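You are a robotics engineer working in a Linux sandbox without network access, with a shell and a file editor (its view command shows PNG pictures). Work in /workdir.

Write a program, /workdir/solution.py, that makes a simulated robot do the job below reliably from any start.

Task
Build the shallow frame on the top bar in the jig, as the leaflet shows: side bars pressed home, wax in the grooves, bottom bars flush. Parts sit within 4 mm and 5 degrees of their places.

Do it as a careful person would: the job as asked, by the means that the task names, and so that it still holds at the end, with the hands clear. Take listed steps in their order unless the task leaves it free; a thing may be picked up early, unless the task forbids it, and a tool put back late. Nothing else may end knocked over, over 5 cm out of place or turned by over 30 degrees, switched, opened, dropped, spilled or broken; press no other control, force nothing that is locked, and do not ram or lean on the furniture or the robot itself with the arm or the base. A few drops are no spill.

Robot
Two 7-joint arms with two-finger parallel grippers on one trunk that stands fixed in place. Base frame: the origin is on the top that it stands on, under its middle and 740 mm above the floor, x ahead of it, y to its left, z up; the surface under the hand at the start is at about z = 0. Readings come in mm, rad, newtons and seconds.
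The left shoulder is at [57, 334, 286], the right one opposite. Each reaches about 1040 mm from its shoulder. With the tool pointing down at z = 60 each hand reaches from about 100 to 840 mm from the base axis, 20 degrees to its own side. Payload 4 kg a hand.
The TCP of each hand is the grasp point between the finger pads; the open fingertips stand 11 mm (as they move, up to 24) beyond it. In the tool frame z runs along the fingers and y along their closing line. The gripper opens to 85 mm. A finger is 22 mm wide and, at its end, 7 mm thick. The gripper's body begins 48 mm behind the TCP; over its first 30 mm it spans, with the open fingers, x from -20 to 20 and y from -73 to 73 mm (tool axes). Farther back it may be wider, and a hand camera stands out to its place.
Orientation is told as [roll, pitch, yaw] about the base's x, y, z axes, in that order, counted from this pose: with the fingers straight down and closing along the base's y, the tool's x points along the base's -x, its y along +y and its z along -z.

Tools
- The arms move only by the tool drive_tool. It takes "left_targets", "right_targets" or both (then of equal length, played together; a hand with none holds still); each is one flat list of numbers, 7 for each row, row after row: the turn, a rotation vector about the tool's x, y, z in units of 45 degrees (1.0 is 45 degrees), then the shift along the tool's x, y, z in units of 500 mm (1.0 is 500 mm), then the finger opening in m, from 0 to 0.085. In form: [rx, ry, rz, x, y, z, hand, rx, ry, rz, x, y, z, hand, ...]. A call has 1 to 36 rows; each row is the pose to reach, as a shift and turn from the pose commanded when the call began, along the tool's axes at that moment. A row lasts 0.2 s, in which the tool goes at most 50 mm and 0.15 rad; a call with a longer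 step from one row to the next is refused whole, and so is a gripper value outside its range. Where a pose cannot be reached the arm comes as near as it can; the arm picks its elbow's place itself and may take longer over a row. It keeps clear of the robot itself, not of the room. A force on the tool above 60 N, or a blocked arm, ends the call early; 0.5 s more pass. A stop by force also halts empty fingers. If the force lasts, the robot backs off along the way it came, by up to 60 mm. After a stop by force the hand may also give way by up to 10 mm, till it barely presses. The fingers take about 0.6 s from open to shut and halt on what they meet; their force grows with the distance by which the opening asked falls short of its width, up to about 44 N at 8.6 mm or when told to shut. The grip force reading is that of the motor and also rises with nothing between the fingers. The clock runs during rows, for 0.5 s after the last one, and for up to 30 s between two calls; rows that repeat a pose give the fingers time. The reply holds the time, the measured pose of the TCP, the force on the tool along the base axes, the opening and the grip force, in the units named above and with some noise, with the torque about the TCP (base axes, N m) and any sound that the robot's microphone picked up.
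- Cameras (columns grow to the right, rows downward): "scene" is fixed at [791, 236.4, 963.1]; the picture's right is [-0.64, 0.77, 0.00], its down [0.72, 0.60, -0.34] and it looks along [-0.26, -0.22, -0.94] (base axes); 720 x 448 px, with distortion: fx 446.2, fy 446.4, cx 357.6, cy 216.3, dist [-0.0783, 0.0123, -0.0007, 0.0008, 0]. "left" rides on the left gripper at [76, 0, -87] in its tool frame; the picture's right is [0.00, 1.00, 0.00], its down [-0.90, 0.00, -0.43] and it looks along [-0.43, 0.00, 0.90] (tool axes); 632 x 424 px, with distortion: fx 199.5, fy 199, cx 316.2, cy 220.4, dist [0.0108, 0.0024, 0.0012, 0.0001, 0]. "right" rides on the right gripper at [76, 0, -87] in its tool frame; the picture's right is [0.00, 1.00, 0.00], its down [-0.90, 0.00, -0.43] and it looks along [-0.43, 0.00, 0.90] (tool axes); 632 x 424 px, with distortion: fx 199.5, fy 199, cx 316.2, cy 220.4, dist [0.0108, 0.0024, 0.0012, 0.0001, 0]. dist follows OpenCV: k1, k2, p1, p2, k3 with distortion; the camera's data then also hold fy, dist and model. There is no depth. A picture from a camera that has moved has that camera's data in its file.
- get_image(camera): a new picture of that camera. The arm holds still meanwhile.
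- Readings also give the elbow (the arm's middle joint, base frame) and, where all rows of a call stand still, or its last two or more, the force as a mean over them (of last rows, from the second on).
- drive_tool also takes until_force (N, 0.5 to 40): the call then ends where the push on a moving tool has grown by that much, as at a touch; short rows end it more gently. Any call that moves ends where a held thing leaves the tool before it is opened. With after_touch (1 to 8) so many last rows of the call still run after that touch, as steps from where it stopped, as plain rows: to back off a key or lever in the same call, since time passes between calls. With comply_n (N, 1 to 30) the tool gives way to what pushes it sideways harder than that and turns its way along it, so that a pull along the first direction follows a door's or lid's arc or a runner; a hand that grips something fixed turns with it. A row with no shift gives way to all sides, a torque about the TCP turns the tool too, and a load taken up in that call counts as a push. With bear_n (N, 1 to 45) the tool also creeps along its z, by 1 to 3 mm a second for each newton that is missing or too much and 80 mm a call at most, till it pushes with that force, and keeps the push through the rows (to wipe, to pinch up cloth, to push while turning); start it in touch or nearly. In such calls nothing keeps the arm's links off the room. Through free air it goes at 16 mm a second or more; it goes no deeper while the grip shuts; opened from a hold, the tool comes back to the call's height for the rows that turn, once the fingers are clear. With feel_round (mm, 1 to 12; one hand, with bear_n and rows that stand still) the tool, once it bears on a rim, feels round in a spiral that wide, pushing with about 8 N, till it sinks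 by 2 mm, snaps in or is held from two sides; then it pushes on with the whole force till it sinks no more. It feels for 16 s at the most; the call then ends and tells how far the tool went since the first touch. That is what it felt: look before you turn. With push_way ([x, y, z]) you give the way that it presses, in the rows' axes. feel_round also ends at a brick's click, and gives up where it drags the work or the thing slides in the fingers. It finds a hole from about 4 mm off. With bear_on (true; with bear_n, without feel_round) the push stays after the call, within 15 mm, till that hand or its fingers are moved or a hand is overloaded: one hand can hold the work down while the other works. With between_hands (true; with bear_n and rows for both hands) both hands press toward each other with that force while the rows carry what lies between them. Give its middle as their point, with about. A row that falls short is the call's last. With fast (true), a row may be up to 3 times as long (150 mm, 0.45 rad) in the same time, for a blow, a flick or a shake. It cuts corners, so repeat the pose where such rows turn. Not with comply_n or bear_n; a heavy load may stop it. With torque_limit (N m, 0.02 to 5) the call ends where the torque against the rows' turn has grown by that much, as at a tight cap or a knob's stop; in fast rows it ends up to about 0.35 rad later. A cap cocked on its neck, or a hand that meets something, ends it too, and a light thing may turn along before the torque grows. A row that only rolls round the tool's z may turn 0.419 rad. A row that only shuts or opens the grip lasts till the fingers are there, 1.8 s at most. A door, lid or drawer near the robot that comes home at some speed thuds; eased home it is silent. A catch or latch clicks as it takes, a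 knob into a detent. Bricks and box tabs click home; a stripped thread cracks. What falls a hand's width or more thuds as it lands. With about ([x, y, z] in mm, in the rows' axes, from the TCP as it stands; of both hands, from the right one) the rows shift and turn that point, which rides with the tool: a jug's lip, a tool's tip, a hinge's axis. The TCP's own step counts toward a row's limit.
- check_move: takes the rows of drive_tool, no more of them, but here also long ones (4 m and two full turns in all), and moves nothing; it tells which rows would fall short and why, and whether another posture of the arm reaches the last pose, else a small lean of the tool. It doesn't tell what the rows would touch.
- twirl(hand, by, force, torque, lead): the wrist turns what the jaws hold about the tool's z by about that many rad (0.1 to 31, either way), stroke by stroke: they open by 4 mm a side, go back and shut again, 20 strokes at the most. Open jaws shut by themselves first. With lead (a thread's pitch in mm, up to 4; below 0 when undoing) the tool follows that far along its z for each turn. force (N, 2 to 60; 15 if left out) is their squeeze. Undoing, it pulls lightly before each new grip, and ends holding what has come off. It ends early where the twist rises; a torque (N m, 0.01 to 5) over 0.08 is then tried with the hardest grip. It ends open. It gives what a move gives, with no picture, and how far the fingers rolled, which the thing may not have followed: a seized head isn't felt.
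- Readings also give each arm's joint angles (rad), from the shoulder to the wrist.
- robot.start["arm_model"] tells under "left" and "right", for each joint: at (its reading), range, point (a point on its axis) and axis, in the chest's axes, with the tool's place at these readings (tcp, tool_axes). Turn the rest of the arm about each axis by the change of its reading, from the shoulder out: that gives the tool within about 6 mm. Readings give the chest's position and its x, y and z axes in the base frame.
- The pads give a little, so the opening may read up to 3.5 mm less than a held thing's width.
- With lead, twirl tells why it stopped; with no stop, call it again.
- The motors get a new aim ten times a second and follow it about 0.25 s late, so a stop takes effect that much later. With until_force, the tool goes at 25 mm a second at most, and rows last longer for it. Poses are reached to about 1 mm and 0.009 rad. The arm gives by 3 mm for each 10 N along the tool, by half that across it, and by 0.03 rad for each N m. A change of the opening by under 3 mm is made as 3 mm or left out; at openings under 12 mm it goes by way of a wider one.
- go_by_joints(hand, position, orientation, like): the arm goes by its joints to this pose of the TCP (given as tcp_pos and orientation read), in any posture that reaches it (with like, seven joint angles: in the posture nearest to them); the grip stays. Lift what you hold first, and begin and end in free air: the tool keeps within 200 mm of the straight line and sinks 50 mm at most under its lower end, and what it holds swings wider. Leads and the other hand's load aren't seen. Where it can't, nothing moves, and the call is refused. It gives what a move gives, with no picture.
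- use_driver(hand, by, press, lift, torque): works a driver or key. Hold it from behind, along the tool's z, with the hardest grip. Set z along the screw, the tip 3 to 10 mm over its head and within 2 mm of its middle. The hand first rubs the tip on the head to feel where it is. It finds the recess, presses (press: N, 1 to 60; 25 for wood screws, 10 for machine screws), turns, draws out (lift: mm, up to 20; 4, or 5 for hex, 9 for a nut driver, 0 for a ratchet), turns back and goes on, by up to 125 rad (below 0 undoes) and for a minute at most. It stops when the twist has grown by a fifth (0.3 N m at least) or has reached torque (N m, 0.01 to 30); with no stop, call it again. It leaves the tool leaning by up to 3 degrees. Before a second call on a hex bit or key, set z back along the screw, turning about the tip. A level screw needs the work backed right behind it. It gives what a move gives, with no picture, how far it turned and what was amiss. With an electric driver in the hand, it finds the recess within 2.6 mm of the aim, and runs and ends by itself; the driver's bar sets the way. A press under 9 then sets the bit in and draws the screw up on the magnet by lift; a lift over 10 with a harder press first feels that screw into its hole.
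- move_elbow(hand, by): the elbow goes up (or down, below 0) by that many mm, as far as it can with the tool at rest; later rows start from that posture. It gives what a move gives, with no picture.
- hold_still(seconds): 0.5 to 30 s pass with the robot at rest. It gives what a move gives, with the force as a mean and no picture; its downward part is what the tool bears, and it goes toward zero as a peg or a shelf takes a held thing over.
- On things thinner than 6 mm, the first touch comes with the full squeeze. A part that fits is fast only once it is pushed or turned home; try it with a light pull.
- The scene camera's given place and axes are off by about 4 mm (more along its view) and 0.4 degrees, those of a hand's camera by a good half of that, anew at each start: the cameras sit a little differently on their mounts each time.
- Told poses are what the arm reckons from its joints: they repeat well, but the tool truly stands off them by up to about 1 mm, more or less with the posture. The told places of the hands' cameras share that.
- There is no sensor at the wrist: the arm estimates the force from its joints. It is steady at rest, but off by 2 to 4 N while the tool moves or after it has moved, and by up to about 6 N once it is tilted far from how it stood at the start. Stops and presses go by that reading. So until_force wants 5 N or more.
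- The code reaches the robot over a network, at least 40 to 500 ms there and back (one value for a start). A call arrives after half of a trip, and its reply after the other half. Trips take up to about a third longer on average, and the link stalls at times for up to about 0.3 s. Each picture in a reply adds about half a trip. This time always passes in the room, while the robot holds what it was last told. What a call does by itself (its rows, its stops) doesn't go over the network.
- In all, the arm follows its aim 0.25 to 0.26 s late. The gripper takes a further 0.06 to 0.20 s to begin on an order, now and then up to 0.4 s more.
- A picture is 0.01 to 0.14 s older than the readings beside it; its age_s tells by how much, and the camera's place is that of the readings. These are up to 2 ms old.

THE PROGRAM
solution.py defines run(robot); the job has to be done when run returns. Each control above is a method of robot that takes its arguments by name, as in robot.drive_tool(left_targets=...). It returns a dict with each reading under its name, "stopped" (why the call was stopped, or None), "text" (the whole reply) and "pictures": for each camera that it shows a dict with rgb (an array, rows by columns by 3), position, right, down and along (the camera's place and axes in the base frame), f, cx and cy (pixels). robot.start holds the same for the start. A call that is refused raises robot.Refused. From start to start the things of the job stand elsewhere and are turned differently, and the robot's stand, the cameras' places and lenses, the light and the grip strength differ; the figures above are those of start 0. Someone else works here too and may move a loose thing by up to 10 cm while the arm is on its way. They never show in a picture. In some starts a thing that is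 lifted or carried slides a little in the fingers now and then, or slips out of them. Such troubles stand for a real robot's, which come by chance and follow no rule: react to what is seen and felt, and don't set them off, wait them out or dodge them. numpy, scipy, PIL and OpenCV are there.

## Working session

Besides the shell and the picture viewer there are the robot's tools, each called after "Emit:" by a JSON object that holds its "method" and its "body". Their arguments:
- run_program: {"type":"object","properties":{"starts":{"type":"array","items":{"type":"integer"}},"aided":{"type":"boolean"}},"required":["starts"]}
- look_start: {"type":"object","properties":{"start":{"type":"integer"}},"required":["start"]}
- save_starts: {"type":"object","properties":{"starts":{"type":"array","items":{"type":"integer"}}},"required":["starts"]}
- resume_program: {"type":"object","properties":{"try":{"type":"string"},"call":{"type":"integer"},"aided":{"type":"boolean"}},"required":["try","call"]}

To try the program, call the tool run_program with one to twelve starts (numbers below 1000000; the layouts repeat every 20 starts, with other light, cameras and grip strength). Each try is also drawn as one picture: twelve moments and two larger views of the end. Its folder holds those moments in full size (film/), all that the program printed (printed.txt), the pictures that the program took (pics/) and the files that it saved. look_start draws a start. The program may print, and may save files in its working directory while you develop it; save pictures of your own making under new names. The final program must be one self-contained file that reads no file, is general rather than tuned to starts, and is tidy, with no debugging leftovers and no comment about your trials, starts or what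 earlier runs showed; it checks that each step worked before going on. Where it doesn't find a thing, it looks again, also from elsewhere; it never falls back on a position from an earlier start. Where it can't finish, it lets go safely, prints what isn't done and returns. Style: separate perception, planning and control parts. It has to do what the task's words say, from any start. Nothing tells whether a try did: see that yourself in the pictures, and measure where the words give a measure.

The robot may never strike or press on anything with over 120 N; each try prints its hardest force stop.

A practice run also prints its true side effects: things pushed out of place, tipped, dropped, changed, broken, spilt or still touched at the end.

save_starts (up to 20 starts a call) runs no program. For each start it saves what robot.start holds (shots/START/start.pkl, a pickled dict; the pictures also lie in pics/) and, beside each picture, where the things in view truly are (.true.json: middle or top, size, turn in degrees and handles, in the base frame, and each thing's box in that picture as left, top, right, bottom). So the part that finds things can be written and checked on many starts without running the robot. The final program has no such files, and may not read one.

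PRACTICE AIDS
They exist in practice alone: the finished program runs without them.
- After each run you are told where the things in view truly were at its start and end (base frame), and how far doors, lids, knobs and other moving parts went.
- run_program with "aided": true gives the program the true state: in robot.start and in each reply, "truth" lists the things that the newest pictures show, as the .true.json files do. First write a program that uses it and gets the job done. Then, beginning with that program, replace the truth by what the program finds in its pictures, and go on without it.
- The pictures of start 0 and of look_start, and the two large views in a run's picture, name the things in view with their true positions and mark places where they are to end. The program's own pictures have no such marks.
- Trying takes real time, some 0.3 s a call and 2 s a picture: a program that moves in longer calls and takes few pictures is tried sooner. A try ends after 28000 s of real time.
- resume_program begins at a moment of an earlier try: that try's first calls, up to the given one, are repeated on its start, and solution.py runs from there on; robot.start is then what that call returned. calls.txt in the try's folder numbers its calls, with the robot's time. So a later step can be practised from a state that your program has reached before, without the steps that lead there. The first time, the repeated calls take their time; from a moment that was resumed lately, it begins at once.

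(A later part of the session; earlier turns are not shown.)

```bash
cd /workdir && cat src/g_job.py
```

```text
# ======================================================================
# Control: handling parts
# ======================================================================

class Handler:
    """Finds, takes, carries and puts down the parts of a scene."""

    def __init__(self, robot):
        self.arm, self.observer = Arm(robot, "left"), Arm(robot, "right")
        self.cameras = Cameras(robot, (self.arm, self.observer))
        self.scene = self.held = self.in_hand = None
        self.missed = []

    def prepare(self):
        """Brings both arms into their postures and measures where everything stands."""
        self.observer.raise_elbow(80)
        self.observer.gap = 0
        self.observer.rise(SAFE_HEIGHT)
        self.arm.rise(SAFE_HEIGHT)
        self.flip_wrist()
        for overview in OVERVIEWS:
            self.arm.rise(SAFE_HEIGHT)
            self.arm.go(overview)
            views = [self.cameras.look()]
            self.scene = Scene.find(views[0])
            if self.scene and self.survey(views):
                return
        raise Failure("the jig with its parts was not found")

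    def flip_wrist(self):
        for pose in (OVERVIEWS[0], STRAIGHT_WRIST, *OVERVIEWS):
            if self.arm.take_posture(pose, WORK_POSTURE):
                return
            self.arm.go(STRAIGHT_WRIST)
        raise Failure("the arm found no way into its working posture")

    def survey(self, views):
        self.observer.go(self.scene.kit @ OBSERVER)
        views += [self.cameras.look("right")] + [self.look_from(station) for station in SURVEY]
        if not self.scene.survey(views):
            return False
        self.cameras.fix_mounts()
        self.scene.find_bottom_bars(views[:1])
        return True

    def look_from(self, station):
        self.arm.go(self.scene.kit @ station)
        return self.cameras.look()

    def look_at_frame(self):
        views = [self.look_from(ABOVE_FRAME), self.cameras.look("right")]
        if not self.scene.locate_frame(views):
            raise Failure("the frame has left its place")
        return views

    def look_around(self):
        """Views of the whole table, from which the bottom bars are found afresh."""
        self.arm.gap = 0
        self.travel(self.scene.kit @ WIDE_SEARCH[0])
        views = [self.look_from(station) for station in WIDE_SEARCH] + [self.cameras.look("right")]
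        self.scene.find_bottom_bars(views[:2])
        return views

    def travel(self, goal):
        for pose in turning_route(self.scene.kit, self.arm.aim, goal):
            if not self.arm.aim.near(pose, 1, 0.5):
                self.arm.go(pose)

    def can_travel(self, goal, *further):
        return self.arm.can_reach([*turning_route(self.scene.kit, self.arm.aim, goal), *further])

    # ---- Taking

    def take(self, part, grip):
        """Grips a part that lies before the fingers; tells whether it is between them."""
        grasp = part.pose @ grip.pose
        self.arm.go(grasp.ahead(-48))
        if not self.arm.feel(grasp, step=5) or np.linalg.norm(self.arm.pose.p - grasp.p) < 2.5:
            self.arm.set_gap(0)
            if max(grip.width - 4, 0.5) < self.arm.opening < grip.width + 4:
                self.held, self.in_hand = part, grip.in_hand
                return True
            self.arm.set_gap(grip.opening)
        self.arm.go(grasp.ahead(-70))
        return False

    def take_standing(self, part, upright, grip):
        """Takes a part from its holder, after a last look at it, and draws it up out of that."""
        self.arm.gap = grip.opening
        approach = (Pose(part.pose.p, upright) @ grip.pose).ahead(-70)
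        self.arm.go(approach.moved(40 * Z), approach)
        guesses = [part.pose.moved(shift) for shift in (0 * X, 4 * X, -4 * X, 4 * Y, -4 * Y)]
        if not self.scene.locate(self.cameras.look_both(), part, guesses, (1, 1, 0.2, 1, 0.5, 0.5)):
            raise Failure("the %s is not in its holder" % part.name)
        height = grip.pose.p[2] * Z
        part.pose = Pose(part.pose(height) - height, upright)
        if not self.take(part, grip):
            raise Failure("the %s could not be taken" % part.name)
        self.carry(part.pose.moved(35 * Z), step=15)

    def fetch(self, part, grips, views):
        """Takes up a part that lies astray, and tells whether the grip will do for fitting it."""
        for _ in range(4):
            self.travel(self.scene.kit @ TURNING)
            place, grip = self.choose_grip(part, grips)
            self.arm.gap = grip.opening
            above, before = approach_route(place @ grip.pose)
            self.travel(above)
            self.arm.go(before)
            views = views + [self.cameras.look()]
            if not self.scene.locate_about(views, part, part.pose @ Pose(part.middle), 1):
                break
            part.match(place)
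            if (part.pose @ grip.pose).near(place @ grip.pose, 4, 15):
                if self.take(part, grip):
                    self.arm.go(self.arm.aim.moved(20 * Z), step=7)
                    self.arm.go(lifted(self.arm.aim, part, self.in_hand))
                    return grip.direct
                self.missed.append(place @ grip.pose)
                break
            self.arm.go(above)
        raise Failure("the %s could not be taken up" % part.name)

    def choose_grip(self, part, grips):
        """The best grip that has room, is in reach and has not failed before."""
        beyond = []
        for place, grip in ranked_grips(part, grips, self.scene.obstacles(without=part)):
            grasp = place @ grip.pose
            if not any(grasp.near(pose, 10, 8) for pose in self.missed + beyond):
                if self.can_travel(*approach_route(grasp), grasp, lifted(grasp, part, grip.in_hand)):
                    return place, grip
                beyond.append(grasp)
        raise Failure("the %s lies where the fingers cannot get at it" % part.name)

    # ---- Carrying

    def tool_for(self, place):
        """The tool pose that brings the held part to a place."""
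        return place @ self.in_hand.inv

    def tool_at(self, point):
        """The tool pose that shifts the held part's origin to a point and leaves its turn alone."""
        return Pose(point - self.arm.pose.R @ self.in_hand.p, self.arm.aim.R)

    def held_height(self):
        """The height of the held part's origin over the table, if it has not moved in the fingers."""
        return self.scene.frame.inv(self.arm.pose(self.in_hand.p))[2]

    def carry(self, *places, step=ROW_SHIFT):
        self.arm.go(*map(self.tool_for, places), step=step)
        if self.arm.opening < 0.3:
            raise Failure("the %s slipped from the fingers" % self.held.name)

    def measure_held(self, hover):
        """Shows the held part to both cameras and finds out how it sits in the fingers."""
        for aside in (0, 12, 24):
            self.carry(self.scene.kit @ hover.moved((0, np.copysign(aside, hover.p[1]), aside / 2)))
            views = self.cameras.look_both()
            self.held.pose = self.arm.pose @ self.in_hand
            if self.scene.locate_frame(views) and self.scene.locate_held(views, self.held, self.arm.pose):
                self.in_hand = self.arm.pose.inv @ self.held.pose
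                return
        raise Failure("the %s was not seen in the fingers" % self.held.name)

    def line_up(self, place):
        """Carries the held part to a place. The wrist turns in coarse steps, so it may try again."""
        self.carry(place)
        for _ in range(3):
            if abs(turn_vector(self.arm.pose.R @ self.arm.aim.R.T)[2]) < 0.13:
                return
            self.carry(place @ Pose(Z, turn(unit(X + Z), 1.6)), place)

    # ---- Letting go

    def let_go(self, opening, clearance):
        """Opens the fingers and draws them straight back."""
        self.held.pose, self.held = self.arm.pose @ self.in_hand, None
        self.arm.set_gap(opening)
        self.arm.go(self.arm.aim.ahead(-clearance))

    def put_down(self):
        """Stands the held wax in its rack, or lays a held bar on the open table."""
        kit, part = self.scene.kit, self.held
        self.arm.rise(lifted(self.arm.aim, part, self.in_hand).p[2])
        if part is self.scene.wax:
            self.travel(self.tool_for(kit @ RACK.moved(OVER_ALL * Z)))
            for aside in (0, 1.5, -1.5, 3, -3):
                self.carry(kit @ RACK.moved((0, aside, 65)))
                if not self.arm.feel(self.tool_for(kit @ RACK.moved((0, aside, 2)))) or self.held_height() < 20:
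                    break
                self.arm.go(self.arm.aim.moved(10 * Z))
        else:
            poses = laying_poses(kit, part, self.in_hand, self.scene.obstacles(without=part))
            laying = next((pose for pose in poses if self.can_travel(pose.moved(OVER_ALL * Z), pose)), poses[0])
            self.travel(laying.moved(OVER_ALL * Z))
            self.arm.go(laying.moved(40 * Z))
            self.arm.feel(laying.moved(0.5 * Z), force=5)
        self.let_go(self.arm.opening + 14, 60)

    def withdraw(self):
        """Puts down what is still held and takes the hand up, clear of everything."""
        if self.held and self.arm.opening > 0.3:
            self.put_down()
        elif self.held:
            self.held = None
            self.arm.set_gap(14)
        self.arm.rise(300)


# ======================================================================
# The job
# ======================================================================

class Step:
    """Fits one part: picks it, inserts it and sees it home. A part that goes astray is sought and tried anew."""

    ATTEMPTS = 7

    def __init__(self, handler, part, place, hover, grips):
        self.handler, self.arm, self.cameras, self.scene = handler, handler.arm, handler.cameras, handler.scene
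        self.part, self.place, self.hover, self.grips = part, place, hover, grips

    def run(self):
        begin = self.pick
        for attempts_left in reversed(range(self.ATTEMPTS)):
            try:
                begin()
                if self.handler.held:
                    self.insert()
                self.finish()
                self.scene.join(self.part, self.place)
                return
            except Failure:
                if not attempts_left:
                    raise
                begin = self.recover

    def recover(self):
        self.handler.withdraw()
        self.part.pose = NOWHERE
        self.retrieve(self.handler.look_around())

    def retrieve(self, views):
        """Finds the part and brings it back, unless it has fallen into its place."""
        if not self.scene.locate_anywhere(views, self.part):
            raise Failure("the %s was not found" % self.part.name)
        if self.part.blocks is not BAR_BLOCKS:
            self.scene.find_bottom_bars(views[:2])
        self.part.match(self.scene.frame)
        if not self.entered():
            if not self.handler.fetch(self.part, self.grips, views):
                raise Failure("the %s has to be laid down for a better grip" % self.part.name)
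            self.handler.travel(self.handler.tool_for(self.scene.kit @ self.hover.moved(34 * Z)))


class SideBarStep(Step):
    NUDGES = (0, 0, 0.7, -0.7, 1.4, -1.4)
    AXIS = np.array([(0, 0, 0), (0, 0, SIDE_LENGTH)])

    def __init__(self, handler, end):
        super().__init__(handler, handler.scene.side_bars[-end], NECKS[end], SIDE_HOVERS[end], side_bar_grips(end))
        self.end, self.snapped = end, False

    def pick(self):
        source = -self.end
        self.handler.take_standing(self.part, self.scene.kit.R @ HOLDERS[source].R, SIDE_GRIPS[source])
        self.handler.carry(*(self.scene.kit @ place for place in side_bar_route(source)))

    def entered(self):
        errors = self.scene.error(self.part, self.place, self.AXIS)
        return abs(errors[:, :2]).max() < 4 and errors[0, 2] < 7

    def insert(self):
        for nudge in self.NUDGES:
            if self.enter_neck(nudge):
                self.snapped = self.arm.snapped or self.arm.press(23)
                if self.snapped or (self.look_at_neck() and self.entered()):
                    self.handler.let_go(self.arm.opening + 21, 60)
                    return
            self.arm.go(self.arm.aim.moved((JIG_TOP + 40 - self.handler.held_height()) * Z), step=15)
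        raise Failure("the side bar does not go onto its neck")

    def enter_neck(self, nudge):
        """Lowers the fork just outside the top bar's shoulder, leans it on that, and feels for the neck."""
        handler, end = self.handler, self.end
        handler.measure_held(shown_side_bar(end, handler.in_hand))
        neck = self.scene.frame @ self.place @ Pose(nudge * X)
        handler.carry(neck @ Pose((1.5 * end, 0, 30)))
        if not self.arm.feel(handler.tool_at(neck((1.5 * end, 0, 13.5)))):
            for aside in (0, 1, -1, 2, -2):
                over = handler.tool_at(neck((-0.5 * end, aside, 13.5)))
                self.arm.go(Pose((*self.arm.aim.p[:2], over.p[2]), over.R), over)
                self.arm.feel(handler.tool_at(neck((-0.3 * end, aside, -3))))
                if self.arm.snapped or handler.held_height() < JIG_TOP + 4.5:
                    return True
                if abs(handler.held_height() - LUG_TOP) > 2.5:
                    break
        return False

    def finish(self):
        snapped, self.snapped = self.snapped, False
        seated = snapped and self.seated()
        for _ in range(2):
            if seated and snapped:
                break
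            snapped = self.press_prongs() or snapped
            seated = self.seated()
        if not seated:
            raise Failure("the side bar is not home")
        self.arm.rise(260)
        self.handler.travel(self.scene.kit @ TURNING)

    def look_at_neck(self):
        guesses = [self.scene.frame @ self.place @ Pose(rise * Z) for rise in (0, 4, 8, 11)]
        return self.scene.locate(self.cameras.look_both(), self.part, guesses, (0.5, 0.4, 1.5, 1.5, 1, 0.3))

    def seated(self):
        if not self.look_at_neck():
            raise Failure("the side bar does not stand on its neck")
        foot, top = self.scene.error(self.part, self.place, self.AXIS)
        return foot[2] < 2.5 and abs(top[0]) < 3

    def press_prongs(self):
        """Presses the bar home with the fingertips, harder than a grip on it can."""
        over = self.scene.frame @ fingertips_at((NECK_X * self.end, 0, FRAME_TOP + 9), self.end)
        self.arm.rise(260)
        self.arm.gap = 17
        self.handler.travel(over.moved(60 * Z))
        self.arm.go(over)
        snapped = self.arm.feel(over.moved(-14 * Z), step=3) and (self.arm.snapped or self.arm.press(50))
        self.arm.gap = 50
        self.arm.go(over.moved(10 * Z), (self.scene.frame @ self.place @ SIDE_GRIPS[-self.end].pose).ahead(-100))
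        return snapped


class WaxStep(Step):
    NUDGES = ((0, 0), (0, 0), (0.6, 0), (-0.6, 0), (0, 1), (0, -1), (1.2, 0), (-1.2, 0))
    CORNERS = np.array([(-WAX_LENGTH / 2, 0, 0), (WAX_LENGTH / 2, 0, 0)])
    LOWERED = (115, 86)

    def __init__(self, handler):
        super().__init__(handler, handler.scene.wax, WAX_PLACE, WAX_HOVER, wax_grips())

    def pick(self):
        self.handler.take_standing(self.part, self.scene.kit.R, WAX_GRIP)
        self.handler.carry(self.part.pose.moved((self.hover.p[2] - RACK.p[2]) * Z))

    def entered(self):
        errors = self.scene.error(self.part, self.place, np.vstack([self.CORNERS, self.CORNERS + WAX_HEIGHT * Z]))
        return abs(errors[:, :2]).max() < 4

    def insert(self):
        """Lowers the sheet as far as the fingers can follow; from there it slides home by its weight."""
        if not any(self.enter_grooves(nudge) for nudge in self.NUDGES):
            raise Failure("the wax does not go into the grooves")
        for height in self.LOWERED:
            if self.arm.feel(self.handler.tool_for(self.scene.frame @ Pose(height * Z)), force=5):
                self.arm.go(self.arm.aim.moved(4 * Z))
                break
        self.handler.let_go(12, 70)

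    def enter_grooves(self, nudge):
        """Lowers the sheet's corners into the mouths of the grooves and sees whether both went in."""
        handler, wax = self.handler, self.part
        handler.measure_held(self.hover)
        mouth = self.scene.frame @ Pose((*nudge, FRAME_TOP))
        handler.carry(self.scene.kit @ self.hover)
        handler.line_up(mouth @ Pose(16 * Z))
        touched = self.arm.feel(handler.tool_at(mouth(-13 * Z)), force=5)
        views = self.cameras.look_both()
        wax.pose = self.arm.pose @ handler.in_hand
        if not touched and self.scene.locate_frame(views) and self.scene.locate_held(views, wax, self.arm.pose):
            corners = self.scene.error(wax, Pose(FRAME_TOP * Z), self.CORNERS)
            if corners[:, 2].max() < -10.5 and abs(corners[:, 1]).max() < 2.5:
                handler.in_hand = self.arm.pose.inv @ wax.pose
                return True
        self.arm.go(self.arm.aim.moved(40 * Z), step=15)
        return False

    def finish(self):
        for _ in range(4):
            if self.home():
                return
            self.ease()
        raise Failure("the wax is not home")

    def home(self):
        views = self.handler.look_at_frame()
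        guesses = [self.scene.frame @ Pose(height * Z) for height in np.arange(WAX_HOME, FRAME_TOP, 6)]
        if not self.scene.locate(views, self.part, guesses, (0.7, 0.3, 3, 0.1, 0.7, 0.05)):
            raise Failure("the wax is not seen in the frame")
        return abs(self.scene.error(self.part, self.place, self.CORNERS)).max() < 2.5

    def ease(self):
        """Takes hold of a sheet that hangs askew in the grooves, and sets it level so that it can slide on."""
        height = (self.scene.frame.inv @ self.part.pose)(self.CORNERS)[:, 2].max()
        self.arm.gap = WAX_GRIP.opening
        if not self.handler.take(self.part, WAX_GRIP):
            raise Failure("the wax could not be taken again")
        self.handler.carry(self.scene.frame @ Pose((height + 3) * Z), step=3)
        self.handler.let_go(12, 70)


class BottomBarStep(Step):
    ENDS = np.array([(-NECK_X, 0, 0), (NECK_X, 0, 0)])

    def __init__(self, handler):
        self.slots = [slot for slot in SLOTS if slot not in handler.scene.fitted.values()]
        super().__init__(handler, None, self.slots[0], BAR_HOVER, bottom_bar_grips())

    def at_hand(self):
        """The bottom bars that lie on the open side of the frame, the outermost first."""
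        bars = [(self.scene.kit.inv(part.pose.p)[1], part) for part in self.scene.loose if part.blocks is BAR_BLOCKS]
        return [bar for y, bar in sorted(bars, key=lambda entry: -entry[0]) if y > 0]

    def search(self):
        views = []
        for station in BAR_SEARCH:
            views.append(self.handler.look_from(station))
            if len(views) > 1:
                self.scene.find_bottom_bars(views[-2:])
                if self.at_hand():
                    return self.at_hand()[0], views[-2:]
        raise Failure("no bottom bar was found")

    def pick(self):
        self.arm.gap = BAR_GRIP.opening
        for _ in range(4):
            bar, views = self.search()
            if self.scene.kit.inv(bar.pose.p)[1] > CLEAR_OF_FRAME:
                break
            self.rake_out(bar)
        else:
            raise Failure("the bottom bar does not come away from the frame")
        self.part, grasp = bar, bar.pose @ BAR_GRIP.pose
        self.arm.go(grasp.moved(150 * Z), grasp.moved(70 * Z))
        close = [self.cameras.look()]
        if not (self.scene.locate_lying(close + views, bar, self.scene.scenery(without=bar))
                and self.scene.locate(close, bar, [bar.pose], (0, 1, 0, 0, 0, 0.2))
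                and self.handler.take(bar, BAR_GRIP)):
            raise Failure("the bottom bar could not be taken")
        self.handler.carry(bar.pose.moved(25 * Z), step=15)
        self.handler.carry(Pose((*bar.pose.p[:2], self.hover.p[2]), self.scene.kit.R))

    def rake_out(self, bar):
        """Draws a bar away from the frame, where upright fingers have no room."""
        straddle, drawn = (self.scene.kit @ pose for pose in rake_poses(self.scene.kit.inv @ bar.pose))
        self.arm.go(straddle.ahead(-200), straddle.ahead(-20))
        if self.arm.feel(straddle):
            self.arm.go(self.arm.aim.ahead(-1))
        self.arm.set_gap(13)
        self.arm.feel(drawn.moved((self.arm.aim.p[2] - drawn.p[2]) * Z), force=10, step=5)
        self.arm.set_gap(BAR_GRIP.opening)
        self.arm.go(self.arm.aim.ahead(-30), self.arm.aim.ahead(-30).moved(180 * Z))

    def recover(self):
        """Begins anew if enough bars lie at hand; else goes after the one that is missing."""
        self.handler.withdraw()
        views = self.handler.look_around()
        bars = self.at_hand()
        if len(bars) >= len(self.slots):
            self.pick()
        else:
            self.part = Part("bottom bar", BAR_BLOCKS)
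            self.scene.loose = bars + [self.part]
            self.retrieve(views)

    def entered(self):
        for slot in self.slots:
            if (abs(self.scene.error(self.part, slot, self.ENDS)) < (4, 5, 11)).all():
                self.place = slot
                return True
        return False

    def insert(self):
        handler = self.handler
        handler.measure_held(self.hover)
        slot = self.scene.frame @ self.place
        handler.line_up(slot @ Pose(22 * Z))
        below = WAX_HOME + WAX_HEIGHT if len(self.slots) > 1 else FRAME_TOP
        lowest = handler.tool_at(slot.p)
        room = self.scene.frame.inv(lowest.ahead(FINGERTIP).p)[2] - below - 1.2
        self.arm.feel(lowest.moved(-min(room, 0) * Z), force=5)
        handler.let_go(14, 30)

    def finish(self):
        """Checks that the bar lies flush in its slots; an end that stands proud is centred till it drops in."""
        nudge = 0
        for _ in range(6):
            views = self.handler.look_at_frame()
            slot = self.scene.frame @ self.place
            guesses = [slot @ Pose((0, aside, (near + far) / 2), turn(Y, np.degrees((near - far) / (2 * NECK_X))))
                       for near in (0, 8) for far in (0, 8) for aside in (0, -2, 2)]
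            if not self.scene.locate(views, self.part, guesses, (3, 1.5, 1.5, 2, 0.5, 0.5)):
                raise Failure("the bottom bar is not in its slots")
            ends = self.scene.error(self.part, self.place, self.ENDS)
            if abs(ends[:, 1:]).max() < 2.5:
                return
            proud = ends[:, 2].argmax()
            nudge = np.clip(nudge - 0.4 * ends[proud, 1], -1.5, 1.5)
            self.centre_end(slot, (NEAR, FAR)[proud], nudge)
        raise Failure("the bottom bar does not lie flush")

    def centre_end(self, slot, end, nudge):
        pinch = slot @ fingertips_at((140 * end, nudge, BAR_WIDTH / 2 + 1.2), end)
        self.arm.gap = 24
        self.arm.go(pinch.moved(60 * Z), pinch.moved(15 * Z))
        if self.arm.feel(pinch, force=5):
            self.arm.go(self.arm.aim.moved(1.5 * Z))
        self.arm.set_gap(0)
        self.arm.set_gap(14)
        self.arm.go(pinch.moved(60 * Z))


def inspect(handler):
    """Looks the finished frame over."""
    misplaced = handler.scene.misplaced(handler.look_at_frame())
    if misplaced:
        raise Failure("out of place: " + ", ".join(part.name for part in misplaced))


def run(robot):
    handler = Handler(robot)
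    steps = [("finding the parts", handler.prepare),
             ("the far side bar", lambda: SideBarStep(handler, FAR).run()),
             ("the near side bar", lambda: SideBarStep(handler, NEAR).run()),
             ("the wax", lambda: WaxStep(handler).run()),
             ("the first bottom bar", lambda: BottomBarStep(handler).run()),
             ("the second bottom bar", lambda: BottomBarStep(handler).run()),
             ("the last check", lambda: inspect(handler))]
    try:
        while steps:
            steps[0][1]()
            del steps[0]
        print("The frame is built.")
    except (Failure, robot.Refused) as trouble:
        print("Not done: %s (%s)." % (", ".join(name for name, _ in steps), trouble))
    try:
        handler.withdraw()
    except (Failure, robot.Refused) as trouble:
        print("The hand could not withdraw: %s." % trouble)
```

```bash
cd /workdir && cat src/c_fit.py src/d_find.py
```

```text
# ======================================================================
# Perception: fitting models to the edges in pictures
# ======================================================================

OPPONENT = np.array([[0.58, 0.58, 0.58], [1.1, 0.0, -1.1], [-0.7, 1.4, -0.7]])
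PROFILE_STEP = 0.3
TEMPLATE = (np.arange(8) - 3.5) * 2 * PROFILE_STEP


class Estimate:
    """A pose that a fit may change, within `sigma`: mm along and degrees about its own axes."""

    def __init__(self, pose, sigma=(0,) * 6, shape=None, pivot=(0, 0, 0)):
        self.prior, self.shape, self.pivot = pose, shape, np.array(pivot, float)
        self.sigma = np.array(sigma, float) * np.repeat((1, np.pi / 180), 3)
        self.delta = np.zeros(6)
        self.expected = self.matched = 0.0

    @property
    def pose(self):
        R = Rotation.from_rotvec(self.delta[3:]).as_matrix()
        return self.prior @ Pose(self.delta[:3] + self.pivot - R @ self.pivot, R)

    @property
    def free(self):
        return self.sigma.any()

    @property
    def support(self):
        """The share of its visible edges that the last fit found in the pictures."""
        return self.matched / max(self.expected, 1.0)

    def jacobian(self, points):
        """How points that ride with this pose move per unit of each of its six parameters."""
        pose = self.pose
        lever = points - pose(self.pivot)
        axes = pose.R.T
        shifts = np.broadcast_to(axes, (len(points), 3, 3))
        return np.concatenate([shifts, np.cross(axes, lever[:, None])], 1)


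class View:
    """A picture, its camera, and the grippers that may stand in the way."""

    def __init__(self, picture, mount, grippers, slack=(0,) * 6):
        self.rgb = np.asarray(picture["rgb"])
        self.image = cv2.GaussianBlur(self.rgb.astype(np.float32), (0, 0), 0.6) @ OPPONENT.T.astype(np.float32)
        axes = np.array([picture["right"], picture["down"], picture["along"]], float).T
        self.told = Pose(picture["position"], Rotation.from_matrix(axes).as_matrix())
        self.focal = np.array([picture["f"], picture.get("fy", picture["f"])], float)
        self.centre = np.array([picture["cx"], picture["cy"]], float)
        self.dist = np.array(picture.get("dist", np.zeros(5)), float)
        self.size = np.array(self.rgb.shape[1::-1])
        self.mount, self.grippers = mount, grippers
        self.slack = Estimate(Pose(), slack)

    @property
    def camera(self):
        return self.told @ self.mount.pose @ self.slack.pose

    def project(self, points):
        """Pixel places of points; those behind the camera or far aside land outside the picture."""
        local = self.camera.inv(points)
        xy = np.clip(local[..., :2] / np.maximum(local[..., 2:], 1e-3), -2.2, 2.2)
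        x, y = xy[..., 0], xy[..., 1]
        k1, k2, p1, p2, k3 = self.dist
        r2 = x * x + y * y
        radial = 1 + r2 * (k1 + r2 * (k2 + r2 * k3))
        bent = np.stack([x * radial + 2 * p1 * x * y + p2 * (r2 + 2 * x * x),
                         y * radial + 2 * p2 * x * y + p1 * (r2 + 2 * y * y)], -1)
        return np.where(local[..., 2:] > 5, bent * self.focal + self.centre, -1e3)

    def rays(self, pixels):
        flat = ((pixels - self.centre) / self.focal).reshape(-1, 1, 2)
        xy = cv2.undistortPoints(flat, np.eye(3), self.dist).reshape(-1, 2)
        return unit(np.c_[xy, np.ones(len(xy))]) @ self.camera.R.T

    def inside(self, pixels, margin=0):
        return ((pixels >= margin) & (pixels <= self.size - 1 - margin)).all(-1)

    def render(self, pixels, things):
        """What the model shows at these pixels: colour, distance, thing number and block number."""
        origin, rays = self.camera.p, self.rays(pixels)
        distance = np.where(rays[:, 2] < -0.05, origin[2] / np.maximum(-rays[:, 2], 0.05), 1e4)
        colour = np.tile(np.array(GREY, float), (len(rays), 1))
        owner, number = np.full(len(rays), -1), np.zeros(len(rays), int)
        for i, thing in enumerate(list(things) + self.grippers):
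            pose = thing.pose
            reach, hit_block, normal = thing.shape.cast(pose.inv(origin), rays @ pose.R)
            hit = reach < distance
            shade = np.interp(normal[hit] @ pose.R[2], (-1, 0, 0.3, 0.8), (0.4, 0.66, 0.69, 1))
            colour[hit] = thing.shape.colours[hit_block[hit]] * shade[:, None]
            distance[hit], owner[hit], number[hit] = reach[hit], i, hit_block[hit]
        shape = pixels.shape[:-1]
        return colour.reshape(shape + (3,)), distance.reshape(shape), owner.reshape(shape), number.reshape(shape)


class EdgeSamples:
    """Points on the edges of a thing that a view should show, with the colour steps across them."""

    SPACING = 4.0

    def __init__(self, view, things, index):
        self.view, self.thing = view, things[index]
        self._spread()
        if len(self.local):
            self._keep_visible(things, index)
        if len(self.local):
            self._predict_steps(things)

    def _keep(self, mask):
        for name in ("local", "tangent", "edge"):
            setattr(self, name, getattr(self, name)[mask])

    def _spread(self):
        ends = self.thing.shape.corners[:, Shape.EDGES].reshape(-1, 2, 3)
        world = self.thing.pose(ends)
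        length = np.linalg.norm(ends[:, 1] - ends[:, 0], axis=1)
        depth = np.maximum(self.view.camera.inv(world)[..., 2].mean(1), 80)
        count = np.clip(np.ceil(length * self.view.focal[0] / depth / self.SPACING), 2, 40).astype(int)
        self.edge = np.repeat(np.arange(len(ends)), count)
        share = np.concatenate([(np.arange(n) + 1) / (n + 1) for n in count])[:, None]
        along = (ends[:, 1] - ends[:, 0])[self.edge]
        self.local, self.tangent = ends[self.edge, 0] + share * along, unit(along)
        _, pixels, _, scale = self.locate()
        self._keep(self.view.inside(pixels, 6) & (scale * length[self.edge] > 3))

    def _keep_visible(self, things, index):
        world, pixels, across, _ = self.locate()
        sides = pixels[:, None] + across[:, None] * np.array([-0.15, 0.15])[:, None]
        colour, distance, owner, number = self.view.render(sides, things)
        gap = distance - np.linalg.norm(world - self.view.camera.p, axis=1)[:, None]
        own = (owner == index) & (number == (self.edge // len(Shape.EDGES))[:, None]) & (abs(gap) < 2)
        with np.errstate(invalid="ignore"):
            contrast = np.linalg.norm(colour[:, 1] - colour[:, 0], axis=1) > 15
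        self._keep(own.any(1) & (gap > -2).all(1) & contrast)

    def _predict_steps(self, things):
        _, pixels, across, _ = self.locate()
        colour = self.view.render(pixels[:, None] + across[:, None] * TEMPLATE[:, None], things)[0]
        steps = np.diff(colour @ OPPONENT.T, axis=1)
        known = np.nan_to_num(np.linalg.norm(steps, axis=(1, 2))) > 15
        self._keep(known)
        self.steps = steps[known]
        self.contrast = np.linalg.norm(self.steps, axis=(1, 2))
        self.weight = np.minimum(1, 6 / np.bincount(self.edge, minlength=1)[self.edge]) ** 0.6
        self.trust = self.weight * np.minimum(self.contrast / 100, 1)

    def locate(self):
        """World points, their pixels, the unit normals of the edges there, and pixels per mm along them."""
        pose = self.thing.pose
        world = pose(self.local)
        pixels = self.view.project(world)
        along = self.view.project(pose(self.local + 0.1 * self.tangent)) - pixels
        scale = np.linalg.norm(along, axis=1) + 1e-9
        return world, pixels, along[:, ::-1] * (1, -1) / scale[:, None], 10 * scale

    def responses(self, radius):
        """How strongly the picture shows each point's colour steps, at every offset within the radius."""
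        _, pixels, across, _ = self.locate()
        half = int(np.ceil(radius / PROFILE_STEP))
        offsets = np.arange(-half - 8, half + 9) * PROFILE_STEP
        profile = 0
        for aside in (-1.0, 0.0, 1.0):
            start = pixels + aside * across[:, ::-1] * (1, -1)
            at = (start[:, None] + across[:, None] * offsets[:, None]).astype(np.float32)
            profile = profile + cv2.remap(self.view.image, at, None, cv2.INTER_CUBIC,
                                          borderMode=cv2.BORDER_REPLICATE) / 3
        slope = (profile[:, 4:] - profile[:, :-4]) * 2.2
        return sum(np.einsum("nkc,nc->nk", slope[:, 2 * j:2 * j + 2 * half + 1], self.steps[:, j])
                   for j in range(self.steps.shape[1])) / self.contrast[:, None]

    def match(self, radius):
        """Offset to the best edge in the picture within the radius, and its strength."""
        response = self.responses(radius)
        left, mid, right = response[:, :-2], response[:, 1:-1], response[:, 2:]
        shifts = (np.arange(mid.shape[1]) - mid.shape[1] // 2) * PROFILE_STEP
        merit = np.where((mid > left) & (mid >= right), mid, 0) * np.exp(-(shifts / radius) ** 2)
        rows, best = np.arange(len(mid)), merit.argmax(1)
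        left, mid, right = left[rows, best], mid[rows, best], right[rows, best]
        fine = np.clip(0.5 * (right - left) / np.maximum(2 * mid - left - right, 1e-6), -1, 1)
        return shifts[best] + fine * PROFILE_STEP, np.where(merit[rows, best] > 0, mid, 0)

    def jacobians(self):
        """Pixels across the edge per unit of each parameter, for every estimate that bears on it."""
        world, pixels, across, _ = self.locate()
        moved = self.view.project(world[:, None] + 0.05 * np.eye(3)) - pixels[:, None]
        gradient = np.einsum("nak,nk->na", moved, across) / 0.05
        camera = Estimate(self.view.camera).jacobian(world)
        seen = -np.einsum("npa,na->np", camera, gradient)
        own = np.einsum("npa,na->np", self.thing.jacobian(world), gradient)
        return (self.thing, own), (self.view.mount, seen), (self.view.slack, seen)


def fit(views, things, scenery=(), radii=(5, 3, 2, 1.5), cameras=True):
    """Moves the free estimates till the edges of the things lie on those in the pictures."""
    world = list(things) + list(scenery)
    candidates = list(things)
    if cameras:
        candidates += [view.slack for view in views] + [view.mount for view in views]
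    free = [estimate for estimate in dict.fromkeys(candidates) if estimate.free]
    column = {estimate: 6 * i for i, estimate in enumerate(free)}
    sigma = np.concatenate([estimate.sigma for estimate in free] + [np.zeros(0)])
    for stage, radius in enumerate(radii):
        if stage in (0, 2):
            groups = [EdgeSamples(view, world, i) for view in views for i in range(len(things))]
            groups = [group for group in groups if len(group.local)]
        for thing in things:
            thing.expected = thing.matched = 0.0
        if not groups:
            return
        blocks, offsets, weights = [], [], []
        for group in groups:
            offset, strength = group.match(radius)
            found = strength > np.maximum(0.15 * group.contrast, 5)
            group.thing.expected += group.trust.sum()
            group.thing.matched += (group.trust * found * np.exp(-(offset / 0.8) ** 4)).sum()
            rows = np.zeros((len(offset), len(sigma)))
            for estimate, jacobian in group.jacobians():
                if estimate in column:
                    rows[:, column[estimate]:column[estimate] + 6] = jacobian
            noise = 0.2 + 10 / np.maximum(np.minimum(strength, group.contrast), 1)
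            blocks.append(rows * sigma)
            offsets.append(offset)
            weights.append(found * group.weight / noise ** 2)
        if free:
            scaled = np.concatenate([estimate.delta for estimate in free]) / np.maximum(sigma, 1e-12)
            step = robust_step(np.vstack(blocks), np.concatenate(offsets), np.concatenate(weights), scaled, radius)
            for estimate in free:
                estimate.delta = estimate.delta + (step * sigma)[column[estimate]:column[estimate] + 6]


def robust_step(rows, offsets, weights, state, radius):
    """Least-squares step under a unit Gaussian prior that lets go of outliers bit by bit."""
    step = np.zeros(len(state))
    for scale in np.geomspace(radius, 0.5, 8):
        weighted = rows.T * (weights / (1 + ((offsets - rows @ step) / scale) ** 2) ** 2)
        step = np.linalg.solve(weighted @ rows + np.eye(len(state)), weighted @ offsets - state)
    return step


def search(views, guess, scenery, reach=15):
    """Moves a guess, within its bounds, to where most of its edges meet edges in the pictures."""
    groups = [EdgeSamples(view, [guess, *scenery], 0) for view in views]
    groups = [group for group in groups if len(group.local)]
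    if not groups:
        return
    table = np.vstack([np.tanh(np.maximum(group.responses(reach), 0) / (0.4 * group.contrast[:, None]))
                       * group.trust[:, None] for group in groups])
    rows = np.vstack([group.jacobians()[0][1] for group in groups]) * guess.sigma / PROFILE_STEP
    random = np.random.default_rng(0)
    leaders = np.zeros((30, 6))
    for spread, blur in ((1.2, 4), (0.5, 2.5), (0.25, 1), (0.12, 0.1)):
        states = np.vstack([leaders, np.repeat(leaders, 50, 0) + spread * random.normal(size=(50 * len(leaders), 6))])
        columns = np.clip(np.rint(states @ rows.T).astype(int) + table.shape[1] // 2, 0, table.shape[1] - 1)
        score = gaussian_filter1d(table, blur)[np.arange(len(table)), columns].sum(1) - 0.3 * (states ** 2).sum(1)
        leaders = states[np.argsort(-score)[:len(leaders)]]
    guess.delta = leaders[0] * guess.sigma


def best_fit(views, guesses, scenery):
    """Fits each guess at a thing's pose, and gives the one that the pictures bear out best."""
    for guess in guesses:
        search(views, guess, scenery)
        fit(views, [guess], scenery, radii=(2, 1.5), cameras=False)
    best = max(guesses, key=lambda guess: guess.support)
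    fit(views, [best], scenery, radii=(2, 1.5), cameras=False)
    return best


# ======================================================================
# Perception: finding long pale strips of wood on the table
# ======================================================================

MAP_STEP = 2.0
MAP_X, MAP_Y = np.arange(50, 1000, MAP_STEP), np.arange(-350, 450, MAP_STEP)
RIDGE_CAP = 0.3


def overhead_map(view, height, known=()):
    """Log brightness of a level plane as if seen from above; NaN where known things hide it."""
    coarse = np.stack(np.meshgrid(*(np.arange(2.5, size, 6) for size in view.size)), -1)
    hidden = (view.render(coarse, known)[2] >= 0).astype(np.uint8)
    hidden = cv2.resize(hidden, None, fx=6, fy=6, interpolation=cv2.INTER_NEAREST)
    brightness = np.log(view.rgb[..., 1:].mean(2, dtype=np.float32) + 5)
    rows, columns = np.minimum(hidden.shape, brightness.shape)
    brightness[:rows, :columns][hidden[:rows, :columns] > 0] = np.nan
    points = np.stack(np.meshgrid(MAP_X, MAP_Y, [height]), -1)[:, :, 0]
    return cv2.remap(brightness, view.project(points).astype(np.float32), None, cv2.INTER_LINEAR,
< truncated lines 291-313 >
...r other in strips):
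            strips.append(pose)
    return strips[:count]


def resting_pose(pose, supports):
    """How a bottom bar that lies along this pose's x comes to rest on the table and the supports."""
    along = np.linspace(-BAR_LENGTH / 2, BAR_LENGTH / 2, 90)
    level = Pose(pose.p * (1, 1, 0), turn(Z, np.degrees(np.arctan2(pose.R[1, 0], pose.R[0, 0]))))
    sky = level.p + 1e6 * Z
    floor = np.zeros(len(along))
    for thing, aside in itertools.product(supports, (-2.5, 2.5)):
        rays = unit(level(along[:, None] * X + aside * Y) - sky)
        floor = np.maximum(floor, 1e6 - thing.shape.cast(thing.pose.inv(sky), rays @ thing.pose.R)[0])
    half = len(along) // 2
    slope = (floor[half:] - floor[:half, None]) / (along[half:] - along[:half, None])
    middle = floor[half:] - slope * along[half:]
    best = np.unravel_index(middle.argmax(), middle.shape)
    return level @ Pose((0, 0, middle[best] + BAR_WIDTH / 2), turn(Y, -np.degrees(np.arctan(slope[best]))))


# ======================================================================
# Perception: finding a part that may lie anywhere, by its colour
# ======================================================================

# Log red to green, log blue to green and log green of each material, less those of the table.
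TINTS = {GREY: (0, 0, 0), BROWN: (0.15, -0.15, -0.05), PINE: (0.06, -0.14, 0.45), WAX: (0.145, -0.4, 0.25)}
TINT_SPREAD = (0.03, 0.05, 0.3)
GLARE = (240, 235, 190)
TABLE_END, TABLE_SIDE = 430.0, 300.0
SEARCH_SPACE = grid(np.arange(-TABLE_END, TABLE_END, 7), np.arange(LEAFLET_Y, TABLE_SIDE, 5), np.arange(3, 160, 7))


class Sighting:
    """Where a view shows a material that the known things do not account for."""

    def __init__(self, view, scenery, material, kit):
        self.view = view
        pixels = np.stack(np.meshgrid(*(np.arange(0.5, size - 1, 2) for size in view.size)), -1)
        model, self.distance, _, _ = view.render(pixels, scenery)
        ground = kit.inv(view.camera.p + view.rays(pixels) * self.distance.reshape(-1, 1)).reshape(model.shape)
        x, y, z = np.moveaxis(ground, -1, 0)
        on_table = (abs(x) < TABLE_END) & (LEAFLET_Y - 20 < y) & (y < TABLE_SIDE) & np.isfinite(model[..., 0])
        rgb = cv2.resize(view.rgb.astype(np.float32), model.shape[1::-1], interpolation=cv2.INTER_AREA)
        red, green, blue = np.log(rgb + 5).transpose(2, 0, 1)
        tint = np.stack([red - green, blue - green, green], -1)
        tint -= np.median(tint[on_table & (z < 1)], axis=0)
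        likeness = {colour: (1 + (((tint - typical) / TINT_SPREAD) ** 2).sum(-1) / 4) ** -3
                    for colour, typical in TINTS.items()}
        likeness[PINE] += (rgb > GLARE).all(-1)
        self.vote = 2 * likeness[material] / sum(likeness.values()) - 1
        same = abs(model[..., 0] / model[..., 2] - material[0] / material[2]) < 0.2
        moot = (cv2.dilate(same.astype(np.uint8), np.ones((3, 3))) > 0) | ~on_table
        self.vote[moot] = np.minimum(self.vote[moot], 0)

    def votes(self, points):
        """For each point, from 1 if the material shows there to -1 if not; 0 if the point is hidden."""
        pixels = self.view.project(points)
        column, row = np.moveaxis(np.clip(pixels // 2, 0, self.view.size // 2 - 1).astype(int), -1, 0)
        free = np.linalg.norm(points - self.view.camera.p, axis=-1) < self.distance[row, column] + 2
        return np.where(points[..., 2] < -3, -1, self.vote[row, column] * (free & self.view.inside(pixels)))

    def dismiss(self, points):
        """Takes away the votes within the outline of these points."""
        outline = cv2.convexHull((self.view.project(points) / 2).astype(np.int32))
        within = cv2.fillConvexPoly(np.zeros(self.vote.shape, np.uint8), outline, 1) > 0
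        self.vote[within] = np.minimum(self.vote[within], 0)


def rough_pose(sightings, size, space):
    """The pose of a box of this size that explains most of the votes, by random search; or None."""
    strength = sum(sighting.votes(space) for sighting in sightings)
    if strength.max() < 1.5:
        return None
    random = np.random.default_rng(0)
    a, b = random.choice(space[strength > 0.5 * strength.max()], (2, 3000)) + random.normal(size=(2, 3000, 3))
    along = unit(b - a)
    across = unit(np.cross(along, random.normal(size=a.shape)))
    axes = np.roll(np.stack([along, across, np.cross(along, across)], -1), size.argmax(), -1)
    centres, turns = (a + b) / 2, Rotation.from_matrix(axes)
    body = grid(*(np.linspace(-0.5, 0.5, int(np.sqrt(extent / 2))) * max(extent - 6, 0) for extent in size))
    for spread in np.geomspace(20, 1, 12):
        axes = turns.as_matrix()
        points, score = centres[:, None] + np.einsum("nab,kb->nka", axes, body), 0
        for sighting in sightings:
            area = abs(np.einsum("na,nab->nb", unit(centres - sighting.view.camera.p), axes)) @ (1 / size)
            score = score + area * sighting.votes(points).mean(1)
        parents = np.repeat(np.argsort(-score)[:30], 40)
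        noise = spread * random.normal(size=(len(parents), 6)) * random.random((len(parents), 6)) ** 2
        noise[::40] = 0
        centres = centres[parents] + turns[parents].apply(noise[:, :3])
        turns = turns[parents] * Rotation.from_rotvec(noise[:, 3:] * 2 / (size.sum() - size))
    return Pose(centres[0], turns[0].as_matrix())


# ======================================================================
# Perception: what is known of the things on the table
# ======================================================================

SURE, VERY_SURE = 0.45, 0.68
NOWHERE = Pose((0, 0, -1000))


class Part:
    """A part of the frame and where it was last seen."""

    def __init__(self, name, blocks, pose=NOWHERE):
        self.name, self.blocks, self.shape, self.pose = name, blocks, Shape(blocks), pose
        self.corners = self.shape.corners.reshape(-1, 3)
        self.size = np.ptp(self.corners, axis=0)
        self.middle = self.corners.min(0) + self.size / 2
        self.length_axis, self.width_axis, _ = np.eye(3)[np.argsort(-self.size)]
        turns = [Pose(self.middle, R) @ Pose(-self.middle) for R in Rotation.create_group("O").as_matrix()]
        corners = cKDTree(self.corners)
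        self.symmetries = [pose for pose in turns if corners.query(pose(self.corners))[0].max() < 0.1]

    def estimate(self, sigma=(0,) * 6):
        return Estimate(self.pose, sigma, self.shape)

    def alike(self):
        """All the poses in which the part would look just as it does."""
        return [self.pose @ symmetry for symmetry in self.symmetries]

    def match(self, place):
        """Of the poses that look alike, takes on the one that is turned most like this place."""
        self.pose = max(self.alike(), key=lambda pose: np.trace(place.R.T @ pose.R))


class Scene:
    """The jig, the frame as far as it is built, and the loose parts, kept up to date from views."""

    def __init__(self, kit):
        self.side_bars = {end: Part("side bar", SIDE_BLOCKS) for end in HOLDERS}
        self.wax = Part("wax sheet", WAX_BLOCKS)
        self.loose, self.fitted = [self.wax, *self.side_bars.values()], {}
        self.lay_out(kit)

    def lay_out(self, kit):
        self.kit = self.frame = kit
        self.wax.pose = kit @ RACK
        for end, part in self.side_bars.items():
            part.pose = kit @ HOLDERS[end]

    @classmethod
    def find(cls, view):
        """The scene whose top bar, side bars and wax show in the view, or None."""
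        scenes = []
        for kit in find_strips(overhead_map(view, BODY_TOP - 2), TOP_LENGTH, TOP_WIDTH, np.arange(-45, 46, 1.5), 3):
            guesses = [Estimate(kit @ Pose(shift * X), (5, 5, 3, 0.4, 0.4, 1), LAID_OUT) for shift in (0, -8, 8)]
            best = best_fit([view], guesses, [Estimate(kit, shape=JIG)])
            level = Pose(best.pose.p * (1, 1, 0), turn(Z, turn_vector(best.pose.R)[2]))
            scenes.append((best.support, level))
        support, kit = max(scenes, key=lambda entry: entry[0], default=(0, None))
        return cls(kit) if support > SURE else None

    def survey(self, views):
        """Fits the kit and the cameras' mounts together; tells whether all the parts are there."""
        mounts, jig, fits = [view.mount for view in views], Estimate(self.kit, shape=JIG), []
        for shift in (0 * X, 4 * (X + Y), 4 * (X - Y), -4 * (X + Y), -4 * (X - Y)):
            for estimate in mounts + [view.slack for view in views]:
                estimate.delta = np.zeros(6)
            whole = Estimate(self.kit.moved(shift), (6, 6, 0, 0, 0, 1), LAID_OUT)
            fit(views, [whole], [jig], radii=(8, 5, 3, 2))
            fits.append((whole, [mount.delta for mount in mounts]))
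        whole, deltas = max(fits, key=lambda entry: entry[0].support)
        for view, delta in zip(views, deltas):
            view.mount.delta, view.slack.delta = delta, np.zeros(6)
        self.lay_out(whole.pose)
        top = Estimate(self.kit, (3, 3, 0, 0, 0, 0.5), TOP_BAR)
        parts = [part.estimate((2, 2, 0, 1.5, 0.7, 1)) for part in self.loose]
        fit(views, [top] + parts, [Estimate(self.kit, shape=JIG)], radii=(4, 3, 2, 1.5))
        self.kit = self.frame = top.pose
        for part, estimate in zip(self.loose, parts):
            part.pose = estimate.pose
        return min(estimate.support for estimate in [top] + parts) > SURE

    def built(self, without=None):
        """The shape of the frame so far."""
        fitted = [placed(place, part.blocks) for part, place in self.fitted.items() if part is not without]
        return Shape(sum(fitted, TOP_BLOCKS))

    def scenery(self, without=None, frame=True):
        """Everything that is known, as fixed estimates."""
        things = [Estimate(self.kit, shape=JIG)] + [part.estimate() for part in self.loose if part is not without]
        return things + [Estimate(self.frame, shape=self.built(without))] * frame

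    def obstacles(self, without):
        """Points on all that a hand has to keep clear of."""
        points = [thing.pose(thing.shape.skin(4)) for thing in self.scenery(without)]
        return np.vstack(points + [self.kit(LEAFLET_ROOM.skin(15))])

    def locate_frame(self, views):
        """Updates the frame, which has play in the jig and rocks once it has side bars."""
        rock = 1.0 if self.fitted else 0.0
        frame = Estimate(self.kit, (0.8, 0.8, 0.2, rock, 0.05, 0.1), self.built(), JIG_TOP * Z)
        fit(views, [frame], self.scenery(frame=False), radii=(4, 3, 2, 1.5))
        self.frame = frame.pose
        return frame.support > SURE

    def locate(self, views, part, guesses, sigma, pivot=(0, 0, 0), screens=(), sure=SURE):
        """Updates a part from the best of several guesses at its pose; tells whether it was seen."""
        estimates = [Estimate(guess, sigma, part.shape, pivot) for guess in guesses]
        best = best_fit(views, estimates, self.scenery(without=part) + list(screens))
        seen = best.support > (VERY_SURE if part.blocks is BAR_BLOCKS else sure)
        if seen:
            part.pose = best.pose
        return seen

    def locate_held(self, views, part, tool):
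        """Updates a part in the fingers, where it may have slid down and turned about the closing line."""
        guesses = [part.pose.moved(-drop * Z) for drop in (0, 4, 9, 15, 21, 27, 33)]
        swing = np.maximum(2 * abs(part.pose.R.T @ tool.R[:, 1]), 0.5)
        return self.locate(views, part, guesses, (1.5, 1.5, 3, *swing), part.pose.inv(tool.p),
                           [Estimate(tool, shape=HAND_SHADOW)])

    def locate_anywhere(self, views, part):
        """Updates a part that may have fallen to any place; tells whether it was seen."""
        sightings = [Sighting(view, self.scenery(without=part), part.blocks[-1][1], self.kit) for view in views]
        for _ in range(3):
            box = rough_pose(sightings, part.size, self.kit(SEARCH_SPACE))
            if box is None:
                return False
            if self.locate_about(views, part, box, 2.5):
                return True
            for sighting in sightings:
                sighting.dismiss(box(part.corners - part.middle))
        return False

    def locate_about(self, views, part, box, play):
        """Updates a part whose middle is near a pose, whichever end is which and however it is rolled."""
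        swing = np.degrees(2 * play / (part.size.sum() - part.size))
        level = np.degrees(np.arctan2(box.R[2] @ part.width_axis, box.R[2] @ np.cross(part.width_axis, part.length_axis)))
        rolls = [(level + 45) % 90 - 45, *np.array([0, -1.5, 1.5]) * (swing @ part.length_axis)]
        guesses = [box @ Pose(R=turn(part.width_axis, flip) @ turn(part.length_axis, roll)) @ Pose(-part.middle)
                   for flip in (0, 180) for roll in rolls]
        return self.locate(views, part, guesses, (play, play, play, *swing), part.middle, sure=VERY_SURE)

    def find_bottom_bars(self, views):
        """Looks for the bottom bars that lie about, afresh, and gives them as parts."""
        self.loose = [part for part in self.loose if part.blocks is not BAR_BLOCKS]
        supports, bars = self.scenery(), []
        for view in views:
            overhead = overhead_map(view, JIG_TOP, self.scenery()[1:])
            for strip in find_strips(overhead, BAR_LENGTH, BAR_WIDTH, np.arange(-60, 61, 1.0), 3):
                bar = Part("bottom bar", BAR_BLOCKS, strip)
                beside = abs(self.kit.inv(strip.p)[1]) > TOP_WIDTH
                if beside and self.locate_lying(views, bar, supports, (0, -8, 8)) and not any(
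                        other.shape.clearance(other.pose.inv([bar.pose.p]), 1) < 0 for other in bars):
                    bars.append(bar)
                    self.loose.append(bar)
        return bars

    def locate_lying(self, views, bar, supports, shifts=(0,)):
        """Updates a bottom bar that lies on the table or on the supports."""
        rough = [resting_pose(bar.pose @ Pose(shift * X), supports) for shift in shifts]
        return (self.locate(views, bar, rough, (4, 4, 3, 0, 1, 1))
                and self.locate(views, bar, [resting_pose(bar.pose, supports)], (2, 2, 0.3, 0, 0.1, 0.5)))

    def error(self, part, place, points):
        """How far these points of a part are from where they belong, along the frame's axes."""
        return (self.frame.inv @ part.pose)(points) - place(points)

    def join(self, part, place):
        """From now on the part counts as a piece of the frame."""
        self.loose.remove(part)
        self.fitted[part] = place

    def misplaced(self, views):
        """The fitted parts that do not show within 3 mm of their places."""
        return [part for part, place in self.fitted.items()
                if not self.locate(views, part, [self.frame @ place], (1.5, 1.5, 1.5, 0.5, 0.3, 0.3), part.middle)
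                or abs(self.error(part, place, [part.middle])).max() > 3]
```

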